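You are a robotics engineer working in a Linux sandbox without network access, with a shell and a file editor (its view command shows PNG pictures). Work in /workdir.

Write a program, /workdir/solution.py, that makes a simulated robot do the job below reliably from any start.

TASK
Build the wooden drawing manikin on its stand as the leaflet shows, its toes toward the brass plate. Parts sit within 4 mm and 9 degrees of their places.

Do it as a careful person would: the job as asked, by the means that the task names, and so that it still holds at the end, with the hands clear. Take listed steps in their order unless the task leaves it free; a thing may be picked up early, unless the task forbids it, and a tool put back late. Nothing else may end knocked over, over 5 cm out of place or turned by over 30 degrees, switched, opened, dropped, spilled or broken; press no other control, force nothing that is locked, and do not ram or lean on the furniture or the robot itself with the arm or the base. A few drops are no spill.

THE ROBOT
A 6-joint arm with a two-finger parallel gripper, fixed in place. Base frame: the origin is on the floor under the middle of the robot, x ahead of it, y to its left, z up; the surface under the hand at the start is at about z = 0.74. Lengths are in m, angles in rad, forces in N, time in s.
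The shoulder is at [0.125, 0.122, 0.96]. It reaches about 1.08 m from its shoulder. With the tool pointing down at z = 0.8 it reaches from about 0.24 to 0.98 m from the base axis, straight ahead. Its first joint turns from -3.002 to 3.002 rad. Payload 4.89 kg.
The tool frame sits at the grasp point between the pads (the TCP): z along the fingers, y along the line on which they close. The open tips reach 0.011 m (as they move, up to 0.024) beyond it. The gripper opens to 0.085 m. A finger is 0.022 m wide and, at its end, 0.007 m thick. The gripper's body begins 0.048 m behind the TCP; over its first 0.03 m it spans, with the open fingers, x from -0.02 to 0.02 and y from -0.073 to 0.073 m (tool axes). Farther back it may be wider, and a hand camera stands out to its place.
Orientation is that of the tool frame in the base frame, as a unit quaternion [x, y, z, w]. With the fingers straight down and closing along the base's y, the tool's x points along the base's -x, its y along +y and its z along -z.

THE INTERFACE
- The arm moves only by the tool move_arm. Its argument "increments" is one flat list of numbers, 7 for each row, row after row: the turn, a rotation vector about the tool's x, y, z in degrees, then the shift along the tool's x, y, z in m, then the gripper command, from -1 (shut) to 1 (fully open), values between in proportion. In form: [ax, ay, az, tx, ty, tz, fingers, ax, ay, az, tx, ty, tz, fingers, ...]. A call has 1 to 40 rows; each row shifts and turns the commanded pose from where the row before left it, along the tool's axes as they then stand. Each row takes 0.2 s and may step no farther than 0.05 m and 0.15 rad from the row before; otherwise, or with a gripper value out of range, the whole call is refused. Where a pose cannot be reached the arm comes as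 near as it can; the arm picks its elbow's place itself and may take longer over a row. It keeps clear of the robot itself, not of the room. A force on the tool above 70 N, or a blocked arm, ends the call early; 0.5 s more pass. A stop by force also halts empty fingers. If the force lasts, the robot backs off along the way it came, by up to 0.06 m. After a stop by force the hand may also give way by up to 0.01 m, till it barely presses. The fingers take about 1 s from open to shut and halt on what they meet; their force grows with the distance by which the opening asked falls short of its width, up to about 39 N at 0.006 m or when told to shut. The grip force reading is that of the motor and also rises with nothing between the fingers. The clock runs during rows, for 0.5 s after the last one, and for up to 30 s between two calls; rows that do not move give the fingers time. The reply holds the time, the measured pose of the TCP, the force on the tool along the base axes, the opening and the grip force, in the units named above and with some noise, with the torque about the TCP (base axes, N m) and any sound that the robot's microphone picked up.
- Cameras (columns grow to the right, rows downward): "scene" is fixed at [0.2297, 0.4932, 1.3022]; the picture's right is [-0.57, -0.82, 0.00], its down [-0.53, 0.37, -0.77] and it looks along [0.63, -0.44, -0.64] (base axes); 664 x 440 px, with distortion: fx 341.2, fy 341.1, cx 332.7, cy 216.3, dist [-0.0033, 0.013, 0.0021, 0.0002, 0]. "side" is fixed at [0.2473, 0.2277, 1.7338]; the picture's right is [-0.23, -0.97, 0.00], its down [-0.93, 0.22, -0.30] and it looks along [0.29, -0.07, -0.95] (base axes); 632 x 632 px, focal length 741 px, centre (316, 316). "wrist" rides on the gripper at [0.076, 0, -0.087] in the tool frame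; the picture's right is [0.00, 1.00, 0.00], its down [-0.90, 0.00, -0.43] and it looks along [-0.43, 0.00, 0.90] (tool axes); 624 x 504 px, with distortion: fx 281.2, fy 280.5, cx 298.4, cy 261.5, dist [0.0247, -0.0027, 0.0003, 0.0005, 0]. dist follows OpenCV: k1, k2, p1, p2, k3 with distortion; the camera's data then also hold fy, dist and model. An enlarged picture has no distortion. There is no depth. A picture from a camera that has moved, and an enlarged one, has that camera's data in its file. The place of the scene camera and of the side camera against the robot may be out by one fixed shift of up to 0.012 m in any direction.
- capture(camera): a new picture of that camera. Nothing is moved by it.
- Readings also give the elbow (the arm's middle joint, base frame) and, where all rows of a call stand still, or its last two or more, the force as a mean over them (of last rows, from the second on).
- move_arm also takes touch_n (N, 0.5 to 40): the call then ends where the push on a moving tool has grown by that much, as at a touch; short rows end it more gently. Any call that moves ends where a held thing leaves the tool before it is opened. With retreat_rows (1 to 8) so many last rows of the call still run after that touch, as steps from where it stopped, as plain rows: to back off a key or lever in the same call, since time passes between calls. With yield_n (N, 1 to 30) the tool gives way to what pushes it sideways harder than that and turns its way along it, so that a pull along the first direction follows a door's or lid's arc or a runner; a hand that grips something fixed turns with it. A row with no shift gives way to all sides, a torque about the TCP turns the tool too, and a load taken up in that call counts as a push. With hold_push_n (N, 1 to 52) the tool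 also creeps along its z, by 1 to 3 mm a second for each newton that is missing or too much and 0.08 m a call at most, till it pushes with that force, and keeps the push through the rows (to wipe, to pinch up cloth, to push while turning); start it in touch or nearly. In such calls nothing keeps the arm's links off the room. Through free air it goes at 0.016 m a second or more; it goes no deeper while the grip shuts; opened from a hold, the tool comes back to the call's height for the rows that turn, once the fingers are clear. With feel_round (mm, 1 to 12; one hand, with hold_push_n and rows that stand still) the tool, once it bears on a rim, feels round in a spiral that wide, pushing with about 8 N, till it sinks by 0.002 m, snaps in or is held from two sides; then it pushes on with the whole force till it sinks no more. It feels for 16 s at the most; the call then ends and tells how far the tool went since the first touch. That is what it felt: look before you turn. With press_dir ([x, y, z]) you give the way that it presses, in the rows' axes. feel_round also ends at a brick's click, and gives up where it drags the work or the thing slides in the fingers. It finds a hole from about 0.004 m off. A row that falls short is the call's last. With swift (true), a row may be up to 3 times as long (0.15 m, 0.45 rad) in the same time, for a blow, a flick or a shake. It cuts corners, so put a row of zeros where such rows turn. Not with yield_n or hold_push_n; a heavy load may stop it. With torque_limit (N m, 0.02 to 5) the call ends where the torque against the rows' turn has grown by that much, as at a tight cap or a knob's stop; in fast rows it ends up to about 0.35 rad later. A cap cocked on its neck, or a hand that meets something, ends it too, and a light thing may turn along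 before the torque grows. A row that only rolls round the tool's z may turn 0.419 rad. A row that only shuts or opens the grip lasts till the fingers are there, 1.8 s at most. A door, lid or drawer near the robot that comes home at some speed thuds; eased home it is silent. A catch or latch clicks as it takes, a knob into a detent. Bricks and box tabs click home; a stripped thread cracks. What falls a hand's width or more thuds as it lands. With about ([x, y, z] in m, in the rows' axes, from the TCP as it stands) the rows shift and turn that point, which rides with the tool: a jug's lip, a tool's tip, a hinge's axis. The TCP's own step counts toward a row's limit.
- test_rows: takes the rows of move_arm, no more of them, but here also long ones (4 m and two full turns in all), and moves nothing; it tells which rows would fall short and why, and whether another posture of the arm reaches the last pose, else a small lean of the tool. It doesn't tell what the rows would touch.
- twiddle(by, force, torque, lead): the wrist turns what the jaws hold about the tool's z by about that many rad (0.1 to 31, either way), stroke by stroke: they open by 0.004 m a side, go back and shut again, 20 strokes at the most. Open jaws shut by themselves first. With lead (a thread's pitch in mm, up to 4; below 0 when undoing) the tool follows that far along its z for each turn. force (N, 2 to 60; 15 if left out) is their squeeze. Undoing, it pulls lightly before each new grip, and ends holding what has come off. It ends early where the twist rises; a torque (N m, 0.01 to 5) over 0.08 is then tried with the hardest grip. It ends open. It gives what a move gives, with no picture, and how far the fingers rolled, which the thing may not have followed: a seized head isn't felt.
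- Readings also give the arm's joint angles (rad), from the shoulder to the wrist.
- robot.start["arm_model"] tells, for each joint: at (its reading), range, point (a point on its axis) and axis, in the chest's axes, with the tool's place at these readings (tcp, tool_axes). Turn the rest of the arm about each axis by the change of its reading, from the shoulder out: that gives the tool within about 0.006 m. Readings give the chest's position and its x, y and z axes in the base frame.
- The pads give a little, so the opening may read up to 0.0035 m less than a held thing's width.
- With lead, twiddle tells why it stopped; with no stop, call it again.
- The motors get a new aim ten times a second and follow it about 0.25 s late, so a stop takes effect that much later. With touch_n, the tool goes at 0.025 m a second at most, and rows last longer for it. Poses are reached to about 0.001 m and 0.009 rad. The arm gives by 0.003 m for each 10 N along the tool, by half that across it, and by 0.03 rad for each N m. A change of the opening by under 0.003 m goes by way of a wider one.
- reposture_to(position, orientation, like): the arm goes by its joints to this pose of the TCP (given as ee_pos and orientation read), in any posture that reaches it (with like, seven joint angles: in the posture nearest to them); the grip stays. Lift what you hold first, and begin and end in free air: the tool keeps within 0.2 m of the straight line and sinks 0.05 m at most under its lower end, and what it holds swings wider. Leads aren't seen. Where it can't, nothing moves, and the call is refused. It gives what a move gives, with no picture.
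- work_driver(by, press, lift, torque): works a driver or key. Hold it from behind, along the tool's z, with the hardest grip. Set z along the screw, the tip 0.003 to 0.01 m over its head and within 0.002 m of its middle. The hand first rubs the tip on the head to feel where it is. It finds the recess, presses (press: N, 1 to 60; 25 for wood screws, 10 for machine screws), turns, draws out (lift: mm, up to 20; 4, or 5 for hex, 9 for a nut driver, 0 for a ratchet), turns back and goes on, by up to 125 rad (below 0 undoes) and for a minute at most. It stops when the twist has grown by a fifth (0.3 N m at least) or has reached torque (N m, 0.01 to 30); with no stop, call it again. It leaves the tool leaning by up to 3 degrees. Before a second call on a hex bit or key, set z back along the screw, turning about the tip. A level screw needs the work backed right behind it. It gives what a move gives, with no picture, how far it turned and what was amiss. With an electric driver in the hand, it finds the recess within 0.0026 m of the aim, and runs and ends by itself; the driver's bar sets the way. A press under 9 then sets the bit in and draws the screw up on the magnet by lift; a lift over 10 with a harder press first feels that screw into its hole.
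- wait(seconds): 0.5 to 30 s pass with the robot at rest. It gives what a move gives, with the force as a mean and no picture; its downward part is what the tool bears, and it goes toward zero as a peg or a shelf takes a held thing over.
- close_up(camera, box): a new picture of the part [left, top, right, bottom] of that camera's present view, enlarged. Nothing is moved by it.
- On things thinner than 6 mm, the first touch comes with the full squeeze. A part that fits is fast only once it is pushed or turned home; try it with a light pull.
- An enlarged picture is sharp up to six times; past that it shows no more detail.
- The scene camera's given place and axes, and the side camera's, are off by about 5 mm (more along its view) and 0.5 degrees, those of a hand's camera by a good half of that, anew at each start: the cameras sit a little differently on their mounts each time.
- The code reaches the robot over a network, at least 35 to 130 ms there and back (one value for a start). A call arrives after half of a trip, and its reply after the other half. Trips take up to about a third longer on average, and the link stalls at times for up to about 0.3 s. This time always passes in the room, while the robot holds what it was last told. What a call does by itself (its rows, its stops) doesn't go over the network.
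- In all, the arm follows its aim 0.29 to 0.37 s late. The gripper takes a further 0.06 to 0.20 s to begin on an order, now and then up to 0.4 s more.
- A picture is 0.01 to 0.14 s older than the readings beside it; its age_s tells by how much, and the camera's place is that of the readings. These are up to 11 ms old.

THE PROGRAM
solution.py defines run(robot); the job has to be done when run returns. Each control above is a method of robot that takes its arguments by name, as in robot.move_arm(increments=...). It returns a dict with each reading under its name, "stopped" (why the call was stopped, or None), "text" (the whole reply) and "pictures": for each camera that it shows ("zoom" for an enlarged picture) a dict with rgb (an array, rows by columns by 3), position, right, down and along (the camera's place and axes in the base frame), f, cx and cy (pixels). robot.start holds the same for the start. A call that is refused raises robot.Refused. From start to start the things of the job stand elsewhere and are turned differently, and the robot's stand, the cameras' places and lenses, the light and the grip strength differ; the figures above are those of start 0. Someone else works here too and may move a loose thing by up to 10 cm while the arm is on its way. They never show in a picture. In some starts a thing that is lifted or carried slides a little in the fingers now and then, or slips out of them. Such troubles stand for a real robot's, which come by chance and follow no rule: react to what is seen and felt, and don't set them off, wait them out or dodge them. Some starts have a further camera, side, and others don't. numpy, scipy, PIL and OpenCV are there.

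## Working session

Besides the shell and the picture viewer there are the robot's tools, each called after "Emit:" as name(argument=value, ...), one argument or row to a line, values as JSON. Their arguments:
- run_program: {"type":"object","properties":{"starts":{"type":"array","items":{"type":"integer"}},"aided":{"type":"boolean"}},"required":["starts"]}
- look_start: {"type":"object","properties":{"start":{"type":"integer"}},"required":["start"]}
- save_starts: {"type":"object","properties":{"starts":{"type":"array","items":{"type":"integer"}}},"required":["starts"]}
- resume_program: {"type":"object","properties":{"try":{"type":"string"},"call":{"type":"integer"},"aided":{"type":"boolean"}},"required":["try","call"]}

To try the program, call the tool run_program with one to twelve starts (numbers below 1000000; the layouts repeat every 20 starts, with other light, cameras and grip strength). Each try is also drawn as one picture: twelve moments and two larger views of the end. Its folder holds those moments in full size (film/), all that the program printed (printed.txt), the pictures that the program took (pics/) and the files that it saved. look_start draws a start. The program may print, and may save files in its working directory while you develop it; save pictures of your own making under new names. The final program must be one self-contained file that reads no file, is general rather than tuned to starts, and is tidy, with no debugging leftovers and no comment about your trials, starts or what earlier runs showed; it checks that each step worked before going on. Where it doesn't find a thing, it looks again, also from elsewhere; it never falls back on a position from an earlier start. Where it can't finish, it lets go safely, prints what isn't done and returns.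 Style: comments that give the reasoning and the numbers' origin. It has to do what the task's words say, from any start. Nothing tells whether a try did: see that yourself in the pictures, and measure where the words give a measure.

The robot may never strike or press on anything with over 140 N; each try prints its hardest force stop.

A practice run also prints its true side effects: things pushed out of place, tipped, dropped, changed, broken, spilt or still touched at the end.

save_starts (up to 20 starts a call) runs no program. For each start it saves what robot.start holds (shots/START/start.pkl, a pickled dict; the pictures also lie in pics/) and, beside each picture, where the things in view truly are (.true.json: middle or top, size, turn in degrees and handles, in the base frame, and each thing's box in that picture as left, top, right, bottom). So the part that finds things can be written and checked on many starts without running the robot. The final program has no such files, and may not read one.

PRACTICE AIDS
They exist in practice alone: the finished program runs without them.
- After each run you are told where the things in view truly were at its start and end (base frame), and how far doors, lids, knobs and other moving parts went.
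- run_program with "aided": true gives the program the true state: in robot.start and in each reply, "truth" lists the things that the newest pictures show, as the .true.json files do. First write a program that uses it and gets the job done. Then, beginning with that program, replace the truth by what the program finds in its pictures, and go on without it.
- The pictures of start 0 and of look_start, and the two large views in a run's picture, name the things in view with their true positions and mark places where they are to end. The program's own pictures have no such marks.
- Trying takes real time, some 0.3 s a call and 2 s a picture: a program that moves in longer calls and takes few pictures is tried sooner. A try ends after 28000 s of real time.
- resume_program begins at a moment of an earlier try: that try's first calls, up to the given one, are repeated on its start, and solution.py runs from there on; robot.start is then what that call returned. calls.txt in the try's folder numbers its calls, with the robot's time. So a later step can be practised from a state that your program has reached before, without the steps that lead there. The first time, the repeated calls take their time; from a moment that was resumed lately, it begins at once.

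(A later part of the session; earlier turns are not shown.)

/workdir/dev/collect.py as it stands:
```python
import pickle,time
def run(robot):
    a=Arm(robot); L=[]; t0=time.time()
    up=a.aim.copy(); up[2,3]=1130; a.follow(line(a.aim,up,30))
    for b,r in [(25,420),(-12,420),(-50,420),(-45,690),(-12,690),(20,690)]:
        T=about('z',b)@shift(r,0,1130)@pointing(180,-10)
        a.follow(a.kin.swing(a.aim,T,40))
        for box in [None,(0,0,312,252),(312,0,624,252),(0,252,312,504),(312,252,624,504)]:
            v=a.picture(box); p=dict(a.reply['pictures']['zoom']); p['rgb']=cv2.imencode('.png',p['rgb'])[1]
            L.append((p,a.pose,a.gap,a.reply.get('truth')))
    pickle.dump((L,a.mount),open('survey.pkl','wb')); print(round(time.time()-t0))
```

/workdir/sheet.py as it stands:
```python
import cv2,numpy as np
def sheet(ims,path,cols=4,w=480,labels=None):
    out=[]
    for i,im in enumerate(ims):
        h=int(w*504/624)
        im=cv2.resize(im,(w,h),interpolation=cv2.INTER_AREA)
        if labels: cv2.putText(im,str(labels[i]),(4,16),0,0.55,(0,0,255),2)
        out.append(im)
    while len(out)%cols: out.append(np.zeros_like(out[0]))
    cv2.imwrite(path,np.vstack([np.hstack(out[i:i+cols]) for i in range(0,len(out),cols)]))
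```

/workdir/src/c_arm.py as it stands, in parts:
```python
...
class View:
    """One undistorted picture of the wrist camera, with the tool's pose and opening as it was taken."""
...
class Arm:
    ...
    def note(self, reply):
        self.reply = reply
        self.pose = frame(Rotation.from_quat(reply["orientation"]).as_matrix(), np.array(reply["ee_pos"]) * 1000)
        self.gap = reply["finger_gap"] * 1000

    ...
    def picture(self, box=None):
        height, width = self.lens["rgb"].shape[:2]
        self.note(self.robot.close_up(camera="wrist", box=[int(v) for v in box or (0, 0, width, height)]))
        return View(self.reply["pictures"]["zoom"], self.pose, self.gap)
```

Emit:
run_program(
  starts=[0,1,2,3],
  aided=true,
)

```text
start 0: the program crashed; ended at 5 s after 3 calls; force stops 0; side effects: none; picture: runs/007_start0/film.png
truly, at the start (base frame, m): manikin stand middle [0.497, 0.17, 0.856], turned -88.0 degrees; manikin foot middle [0.431, 0.043, 0.75], turned 51.0 degrees; manikin foot middle [0.324, 0.052, 0.75], turned 56.0 degrees; manikin shin middle [0.551, 0.36, 0.786], turned -106.0 degrees; manikin shin middle [0.651, 0.457, 0.786], turned -106.0 degrees; manikin thigh middle [0.635, 0.399, 0.787], turned -106.0 degrees; manikin thigh middle [0.618, 0.341, 0.787], turned -106.0 degrees; manikin pelvis middle [0.523, -0.206, 0.754], turned -27.0 degrees; manikin waist ball middle [0.625, -0.061, 0.749], turned 112.0 degrees; manikin chest middle [0.616, 0.099, 0.773], turned -75.0 degrees; manikin head middle [0.551, -0.002, 0.76], turned 165.0 degrees; manikin upper arm middle [0.49, -0.069, 0.752], turned -86.0 degrees; manikin forearm middle [0.584, 0.476, 0.784], turned -106.0 degrees; manikin upper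 arm middle [0.35, -0.089, 0.752], turned -107.0 degrees; manikin forearm middle [0.568, 0.418, 0.784], turned -106.0 degrees; leaflet middle [0.789, -0.051, 0.873], turned -93.0 degrees
truly, at the end (base frame, m): manikin stand middle [0.497, 0.17, 0.856], turned -88.0 degrees; manikin foot middle [0.431, 0.043, 0.75], turned 51.0 degrees; manikin foot middle [0.324, 0.052, 0.75], turned 56.0 degrees; manikin shin middle [0.551, 0.36, 0.786], turned -106.0 degrees; manikin shin middle [0.651, 0.457, 0.786], turned -106.0 degrees; manikin thigh middle [0.635, 0.399, 0.787], turned -106.0 degrees; manikin thigh middle [0.618, 0.341, 0.787], turned -106.0 degrees; manikin pelvis middle [0.523, -0.206, 0.754], turned -27.0 degrees; manikin waist ball middle [0.625, -0.061, 0.749], turned 112.0 degrees; manikin chest middle [0.616, 0.099, 0.773], turned -75.0 degrees; manikin head middle [0.551, -0.002, 0.76], turned 165.0 degrees; manikin upper arm middle [0.49, -0.069, 0.752], turned -86.0 degrees; manikin forearm middle [0.584, 0.476, 0.784], turned -106.0 degrees; manikin upper arm middle [0.35, -0.089, 0.752], turned -107.0 degrees; manikin forearm middle [0.568, 0.418, 0.784], turned -106.0 degrees
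Traceback (most recent call last):
  File "solution.py", line 237, in run
    v=a.picture(box); p=dict(a.reply['pictures']['zoom']); p['rgb']=cv2.imencode('.png',p['rgb'])[1]
  File "solution.py", line 226, in picture
    self.note(self.robot.close_up(camera="wrist", box=[int(v) for v in box or (0, 0, width, height)]))
    ~~~~~~~~~^^^^^^^^^^^^^^^^^^^^^^^^^^^^^^^^^^^^^^^^^^^^^^^^^^^^^^^^^^^^^^^^^^^^^^^^^^^^^^^^^^^^^^^^^
  File "solution.py", line 200, in note
    self.pose = frame(Rotation.from_quat(reply["orientation"]).as_matrix(), np.array(reply["ee_pos"]) * 1000)
                                         ~~~~~^^^^^^^^^^^^^^^
KeyError: 'orientation'

start 1: the program crashed; ended at 7 s after 3 calls; force stops 0; side effects: none; picture: runs/007_start1/film.png
truly, at the start (base frame, m): manikin stand middle [0.48, -0.331, 0.856], turned -128.0 degrees; manikin foot middle [0.644, -0.065, 0.75], turned 111.0 degrees; manikin foot middle [0.787, -0.152, 0.75], turned 30.0 degrees; manikin shin middle [0.733, -0.337, 0.786], turned -158.0 degrees; manikin shin middle [0.87, -0.357, 0.786], turned -158.0 degrees; manikin thigh middle [0.814, -0.379, 0.787], turned -158.0 degrees; manikin thigh middle [0.759, -0.402, 0.787], turned -158.0 degrees; manikin pelvis middle [0.651, -0.441, 0.754], turned 91.0 degrees; manikin waist ball middle [0.263, -0.578, 0.749], turned 75.0 degrees; manikin chest middle [0.509, -0.488, 0.773], turned -129.0 degrees; manikin head middle [0.358, -0.284, 0.76], turned -15.0 degrees; manikin upper arm middle [0.373, -0.538, 0.752], turned -122.0 degrees; manikin forearm middle [0.844, -0.292, 0.784], turned -158.0 degrees; manikin upper arm middle [0.307, -0.467, 0.752], turned -126.0 degrees; manikin forearm middle [0.788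, -0.314, 0.784], turned -158.0 degrees; leaflet middle [0.57, -0.776, 0.873], turned -138.0 degrees
truly, at the end (base frame, m): manikin stand middle [0.48, -0.331, 0.856], turned -128.0 degrees; manikin foot middle [0.644, -0.065, 0.75], turned 111.0 degrees; manikin foot middle [0.787, -0.152, 0.75], turned 30.0 degrees; manikin shin middle [0.733, -0.337, 0.786], turned -158.0 degrees; manikin shin middle [0.87, -0.357, 0.786], turned -158.0 degrees; manikin thigh middle [0.814, -0.379, 0.787], turned -158.0 degrees; manikin thigh middle [0.759, -0.402, 0.787], turned -158.0 degrees; manikin pelvis middle [0.651, -0.441, 0.754], turned 91.0 degrees; manikin waist ball middle [0.263, -0.578, 0.749], turned 75.0 degrees; manikin chest middle [0.509, -0.488, 0.773], turned -129.0 degrees; manikin head middle [0.358, -0.284, 0.76], turned -15.0 degrees; manikin upper arm middle [0.373, -0.538, 0.752], turned -122.0 degrees; manikin forearm middle [0.844, -0.292, 0.784], turned -158.0 degrees; manikin upper arm middle [0.307, -0.467, 0.752], turned -126.0 degrees; manikin forearm middle [0.788, -0.314, 0.784], turned -158.0 degrees
Traceback (most recent call last):
  File "solution.py", line 237, in run
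    v=a.picture(box); p=dict(a.reply['pictures']['zoom']); p['rgb']=cv2.imencode('.png',p['rgb'])[1]
  File "solution.py", line 226, in picture
    self.note(self.robot.close_up(camera="wrist", box=[int(v) for v in box or (0, 0, width, height)]))
    ~~~~~~~~~^^^^^^^^^^^^^^^^^^^^^^^^^^^^^^^^^^^^^^^^^^^^^^^^^^^^^^^^^^^^^^^^^^^^^^^^^^^^^^^^^^^^^^^^^
  File "solution.py", line 200, in note
    self.pose = frame(Rotation.from_quat(reply["orientation"]).as_matrix(), np.array(reply["ee_pos"]) * 1000)
                                         ~~~~~^^^^^^^^^^^^^^^
KeyError: 'orientation'

start 2: the program crashed; ended at 4 s after 3 calls; force stops 0; side effects: none; picture: runs/007_start2/film.png
truly, at the start (base frame, m): manikin stand middle [0.632, -0.243, 0.856], turned 179.0 degrees; manikin foot middle [0.662, 0.0, 0.75], turned -173.0 degrees; manikin foot middle [0.758, -0.046, 0.75], turned -58.0 degrees; manikin shin middle [0.798, -0.19, 0.786], turned -121.0 degrees; manikin shin middle [0.919, -0.122, 0.786], turned -121.0 degrees; manikin thigh middle [0.888, -0.174, 0.787], turned -121.0 degrees; manikin thigh middle [0.858, -0.225, 0.787], turned -121.0 degrees; manikin pelvis middle [0.796, -0.309, 0.754], turned -37.0 degrees; manikin waist ball middle [0.426, -0.244, 0.749], turned -98.0 degrees; manikin chest middle [0.529, -0.4, 0.773], turned -151.0 degrees; manikin head middle [0.542, -0.511, 0.76], turned 6.0 degrees; manikin upper arm middle [0.486, -0.13, 0.752], turned -141.0 degrees; manikin forearm middle [0.859, -0.086, 0.784], turned -121.0 degrees; manikin upper arm middle [0.414, -0.402, 0.752], turned -158.0 degrees; manikin forearm middle [0.828, -0.138, 0.784], turned -121.0 degrees
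truly, at the end (base frame, m): manikin stand middle [0.632, -0.243, 0.856], turned 179.0 degrees; manikin foot middle [0.662, 0.0, 0.75], turned -173.0 degrees; manikin foot middle [0.758, -0.046, 0.75], turned -58.0 degrees; manikin shin middle [0.798, -0.19, 0.786], turned -121.0 degrees; manikin shin middle [0.919, -0.122, 0.786], turned -121.0 degrees; manikin thigh middle [0.888, -0.174, 0.787], turned -121.0 degrees; manikin thigh middle [0.858, -0.225, 0.787], turned -121.0 degrees; manikin pelvis middle [0.796, -0.309, 0.754], turned -37.0 degrees; manikin waist ball middle [0.426, -0.244, 0.749], turned -98.0 degrees; manikin chest middle [0.529, -0.4, 0.773], turned -151.0 degrees; manikin head middle [0.542, -0.511, 0.76], turned 6.0 degrees; manikin upper arm middle [0.486, -0.13, 0.752], turned -141.0 degrees; manikin forearm middle [0.859, -0.086, 0.784], turned -121.0 degrees; manikin upper arm middle [0.414, -0.402, 0.752], turned -158.0 degrees; manikin forearm middle [0.828, -0.138, 0.784], turned -121.0 degrees
Traceback (most recent call last):
  File "solution.py", line 237, in run
    v=a.picture(box); p=dict(a.reply['pictures']['zoom']); p['rgb']=cv2.imencode('.png',p['rgb'])[1]
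  File "solution.py", line 226, in picture
    self.note(self.robot.close_up(camera="wrist", box=[int(v) for v in box or (0, 0, width, height)]))
    ~~~~~~~~~^^^^^^^^^^^^^^^^^^^^^^^^^^^^^^^^^^^^^^^^^^^^^^^^^^^^^^^^^^^^^^^^^^^^^^^^^^^^^^^^^^^^^^^^^
  File "solution.py", line 200, in note
    self.pose = frame(Rotation.from_quat(reply["orientation"]).as_matrix(), np.array(reply["ee_pos"]) * 1000)
                                         ~~~~~^^^^^^^^^^^^^^^
KeyError: 'orientation'

start 3: the program crashed; ended at 6 s after 3 calls; force stops 0; side effects: none; picture: runs/007_start3/film.png
truly, at the start (base frame, m): manikin stand middle [0.423, -0.358, 0.856], turned -44.0 degrees; manikin foot middle [0.337, -0.166, 0.75], turned 154.0 degrees; manikin foot middle [0.688, -0.058, 0.75], turned -65.0 degrees; manikin shin middle [0.485, -0.153, 0.786], turned -165.0 degrees; manikin shin middle [0.619, -0.19, 0.786], turned -165.0 degrees; manikin thigh middle [0.561, -0.205, 0.787], turned -165.0 degrees; manikin thigh middle [0.503, -0.22, 0.787], turned -165.0 degrees; manikin pelvis middle [0.638, -0.363, 0.754], turned 127.0 degrees; manikin waist ball middle [0.475, -0.511, 0.749], turned 65.0 degrees; manikin chest middle [0.531, -0.438, 0.773], turned -131.0 degrees; manikin head middle [0.282, -0.421, 0.76], turned -172.0 degrees; manikin upper arm middle [0.23, -0.351, 0.752], turned -158.0 degrees; manikin forearm middle [0.601, -0.122, 0.784], turned -165.0 degrees; manikin upper arm middle [0.148, -0.476, 0.752], turned -123.0 degrees; manikin forearm middle [0.543, -0.137, 0.784], turned -165.0 degrees; peg board middle [0.552, -0.171, 0.749], turned -165.0 degrees
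truly, at the end (base frame, m): manikin stand middle [0.423, -0.358, 0.856], turned -44.0 degrees; manikin foot middle [0.337, -0.166, 0.75], turned 154.0 degrees; manikin foot middle [0.688, -0.058, 0.75], turned -65.0 degrees; manikin shin middle [0.485, -0.153, 0.786], turned -165.0 degrees; manikin shin middle [0.619, -0.19, 0.786], turned -165.0 degrees; manikin thigh middle [0.561, -0.205, 0.787], turned -165.0 degrees; manikin thigh middle [0.503, -0.22, 0.787], turned -165.0 degrees; manikin pelvis middle [0.638, -0.363, 0.754], turned 127.0 degrees; manikin waist ball middle [0.475, -0.511, 0.749], turned 65.0 degrees; manikin chest middle [0.531, -0.438, 0.773], turned -131.0 degrees; manikin head middle [0.282, -0.421, 0.76], turned -172.0 degrees; manikin upper arm middle [0.23, -0.351, 0.752], turned -158.0 degrees; manikin forearm middle [0.601, -0.122, 0.784], turned -165.0 degrees; manikin upper arm middle [0.148, -0.476, 0.752], turned -123.0 degrees; manikin forearm middle [0.543, -0.137, 0.784], turned -165.0 degrees
Traceback (most recent call last):
  File "solution.py", line 237, in run
    v=a.picture(box); p=dict(a.reply['pictures']['zoom']); p['rgb']=cv2.imencode('.png',p['rgb'])[1]
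  File "solution.py", line 226, in picture
    self.note(self.robot.close_up(camera="wrist", box=[int(v) for v in box or (0, 0, width, height)]))
    ~~~~~~~~~^^^^^^^^^^^^^^^^^^^^^^^^^^^^^^^^^^^^^^^^^^^^^^^^^^^^^^^^^^^^^^^^^^^^^^^^^^^^^^^^^^^^^^^^^
  File "solution.py", line 200, in note
    self.pose = frame(Rotation.from_quat(reply["orientation"]).as_matrix(), np.array(reply["ee_pos"]) * 1000)
                                         ~~~~~^^^^^^^^^^^^^^^
KeyError: 'orientation'
```

```bash
ls /workdir/runs
```

```text
002_start0
003_start0
004_start0
005_start0
006_start0
007_start0
007_start1
007_start2
007_start3
```

```bash
cd /workdir; python3 - <<'E'
s=open('src/c_arm.py').read()
s=s.replace('''        self.note(self.robot.close_up(camera="wrist", box=[int(v) for v in box or (0, 0, width, height)]))
        return View(self.reply["pictures"]["zoom"], self.pose, self.gap)''','''        reply = self.robot.close_up(camera="wrist", box=[int(v) for v in box or (0, 0, width, height)])
        return View(reply["pictures"]["zoom"], self.pose, self.gap)''')
open('src/c_arm.py','w').write(s)
s=open('dev/collect.py').read()
s=s.replace("v=a.picture(box); p=dict(a.reply['pictures']['zoom'])","rp=robot.close_up(camera='wrist',box=list(box or (0,0,624,504))); p=dict(rp['pictures']['zoom'])").replace("a.reply.get('truth')","rp.get('truth')")
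open('dev/collect.py','w').write(s)
E
cat src/a_base.py src/b_kin.py src/c_arm.py dev/collect.py > solution.py
```

```text
(no output)
```

Emit:
run_program(
  starts=[2],
  aided=true,
)

```text
start 2: the program ran to its end; ended at 24 s after 37 calls; force stops 0; side effects: none; picture: runs/008_start2/film.png
truly, at the start (base frame, m): manikin stand middle [0.632, -0.243, 0.856], turned 179.0 degrees; manikin foot middle [0.662, 0.0, 0.75], turned -173.0 degrees; manikin foot middle [0.758, -0.046, 0.75], turned -58.0 degrees; manikin shin middle [0.798, -0.19, 0.786], turned -121.0 degrees; manikin shin middle [0.919, -0.122, 0.786], turned -121.0 degrees; manikin thigh middle [0.888, -0.174, 0.787], turned -121.0 degrees; manikin thigh middle [0.858, -0.225, 0.787], turned -121.0 degrees; manikin pelvis middle [0.796, -0.309, 0.754], turned -37.0 degrees; manikin waist ball middle [0.426, -0.244, 0.749], turned -98.0 degrees; manikin chest middle [0.529, -0.4, 0.773], turned -151.0 degrees; manikin head middle [0.542, -0.511, 0.76], turned 6.0 degrees; manikin upper arm middle [0.486, -0.13, 0.752], turned -141.0 degrees; manikin forearm middle [0.859, -0.086, 0.784], turned -121.0 degrees; manikin upper arm middle [0.414, -0.402, 0.752], turned -158.0 degrees; manikin forearm middle [0.828, -0.138, 0.784], turned -121.0 degrees
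truly, at the end (base frame, m): manikin stand middle [0.632, -0.243, 0.856], turned 179.0 degrees; manikin foot middle [0.662, 0.0, 0.75], turned -173.0 degrees; manikin foot middle [0.758, -0.046, 0.75], turned -58.0 degrees; manikin shin middle [0.798, -0.19, 0.786], turned -121.0 degrees; manikin shin middle [0.919, -0.122, 0.786], turned -121.0 degrees; manikin thigh middle [0.888, -0.174, 0.787], turned -121.0 degrees; manikin thigh middle [0.858, -0.225, 0.787], turned -121.0 degrees; manikin pelvis middle [0.796, -0.309, 0.754], turned -37.0 degrees; manikin waist ball middle [0.426, -0.244, 0.749], turned -98.0 degrees; manikin chest middle [0.529, -0.4, 0.773], turned -151.0 degrees; manikin head middle [0.542, -0.511, 0.76], turned 6.0 degrees; manikin upper arm middle [0.486, -0.13, 0.752], turned -141.0 degrees; manikin forearm middle [0.859, -0.086, 0.784], turned -121.0 degrees; manikin upper arm middle [0.414, -0.402, 0.752], turned -158.0 degrees; manikin forearm middle [0.828, -0.138, 0.784], turned -121.0 degrees
44
```

```bash
cd /workdir; python3 -c "
import pickle,cv2,numpy as np,glob
from sheet import sheet
L,m=pickle.load(open(sorted(glob.glob('runs/*_start2/survey.pkl'))[-1],'rb'))
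for l in L[:5]: print({k:v for k,v in l[0].items() if k in('f','cx','cy','age_s')},cv2.imdecode(l[0]['rgb'],1).shape)
sheet([cv2.imdecode(l[0]['rgb'],1)[...,::-1] for l in L[::5]],'pics/a.png',3,520)
"
```

```text
{'f': 284.9, 'cx': 299.5, 'cy': 260.8, 'age_s': 0.024} (503, 624, 3)
{'f': 570.3, 'cx': 594.1, 'cy': 522.1, 'age_s': 0.038} (503, 624, 3)
{'f': 570.1, 'cx': -22.4, 'cy': 521.9, 'age_s': 0.041} (503, 624, 3)
{'f': 569.2, 'cx': 593.6, 'cy': 19.2, 'age_s': 0.041} (503, 624, 3)
{'f': 569.2, 'cx': -21.9, 'cy': 19.2, 'age_s': 0.025} (503, 624, 3)
```

View /workdir/pics/a.png

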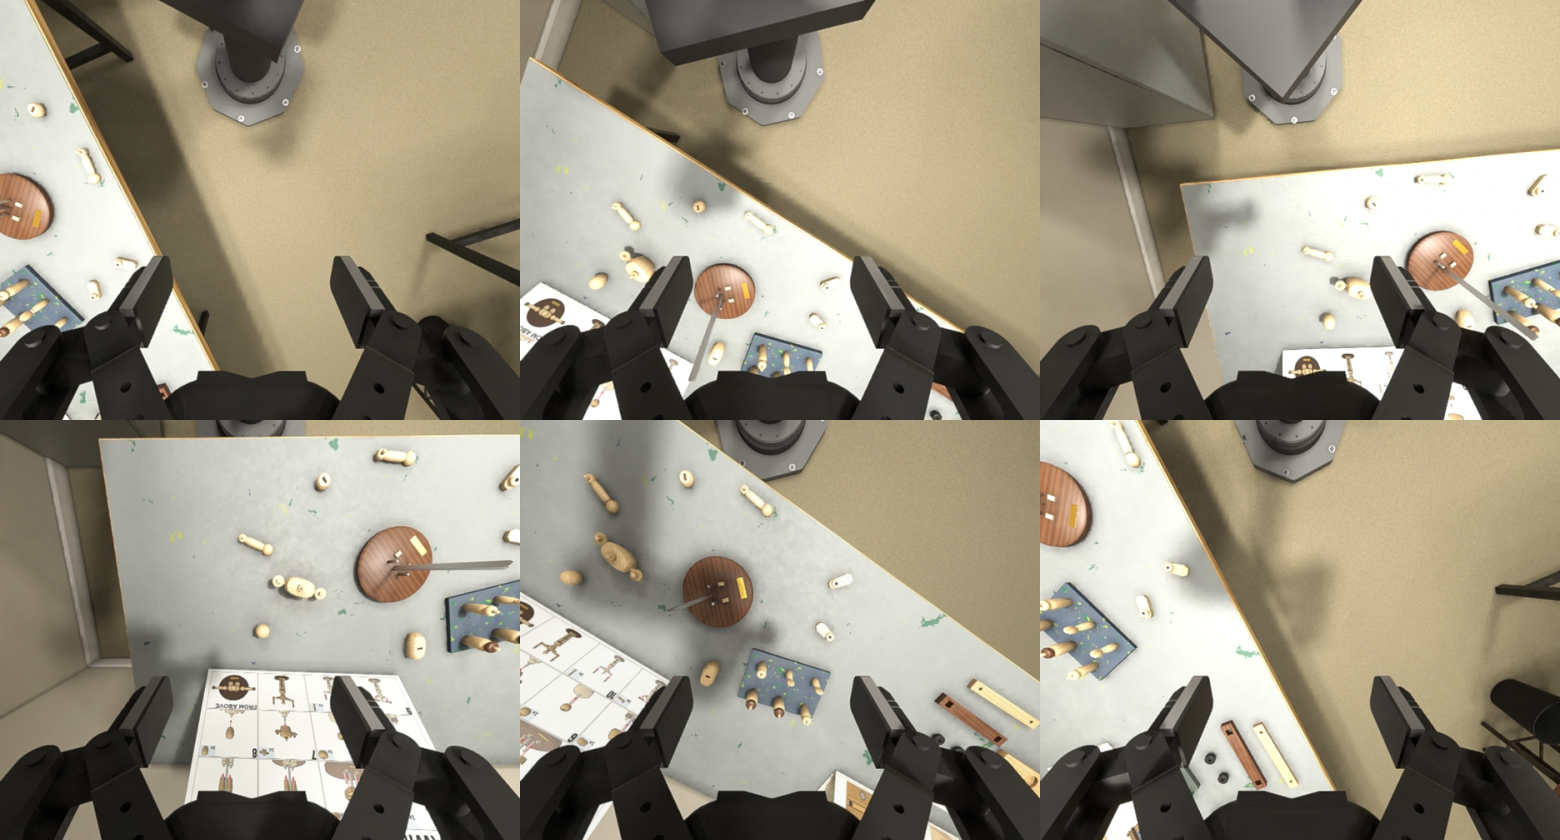

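```bash
cd /workdir; python3 -c "
import pickle,cv2,numpy as np,glob
from sheet import sheet
L,m=pickle.load(open(sorted(glob.glob('runs/*_start2/survey.pkl'))[-1],'rb'))
sheet([cv2.imdecode(L[i][0]['rgb'],1)[...,::-1] for i in (11,12,13,14,22,24)],'pics/a.png',3,520)
for l in L[::5]:
    im=cv2.imdecode(l[0]['rgb'],1); print(im.mean().round(),np.percentile(im.mean(2),[50,90,99]).round())
"
```

```text
129.0 [146. 221. 250.]
144.0 [164. 225. 255.]
149.0 [151. 253. 255.]
145.0 [160. 230. 253.]
143.0 [152. 217. 245.]
146.0 [159. 242. 254.]
```

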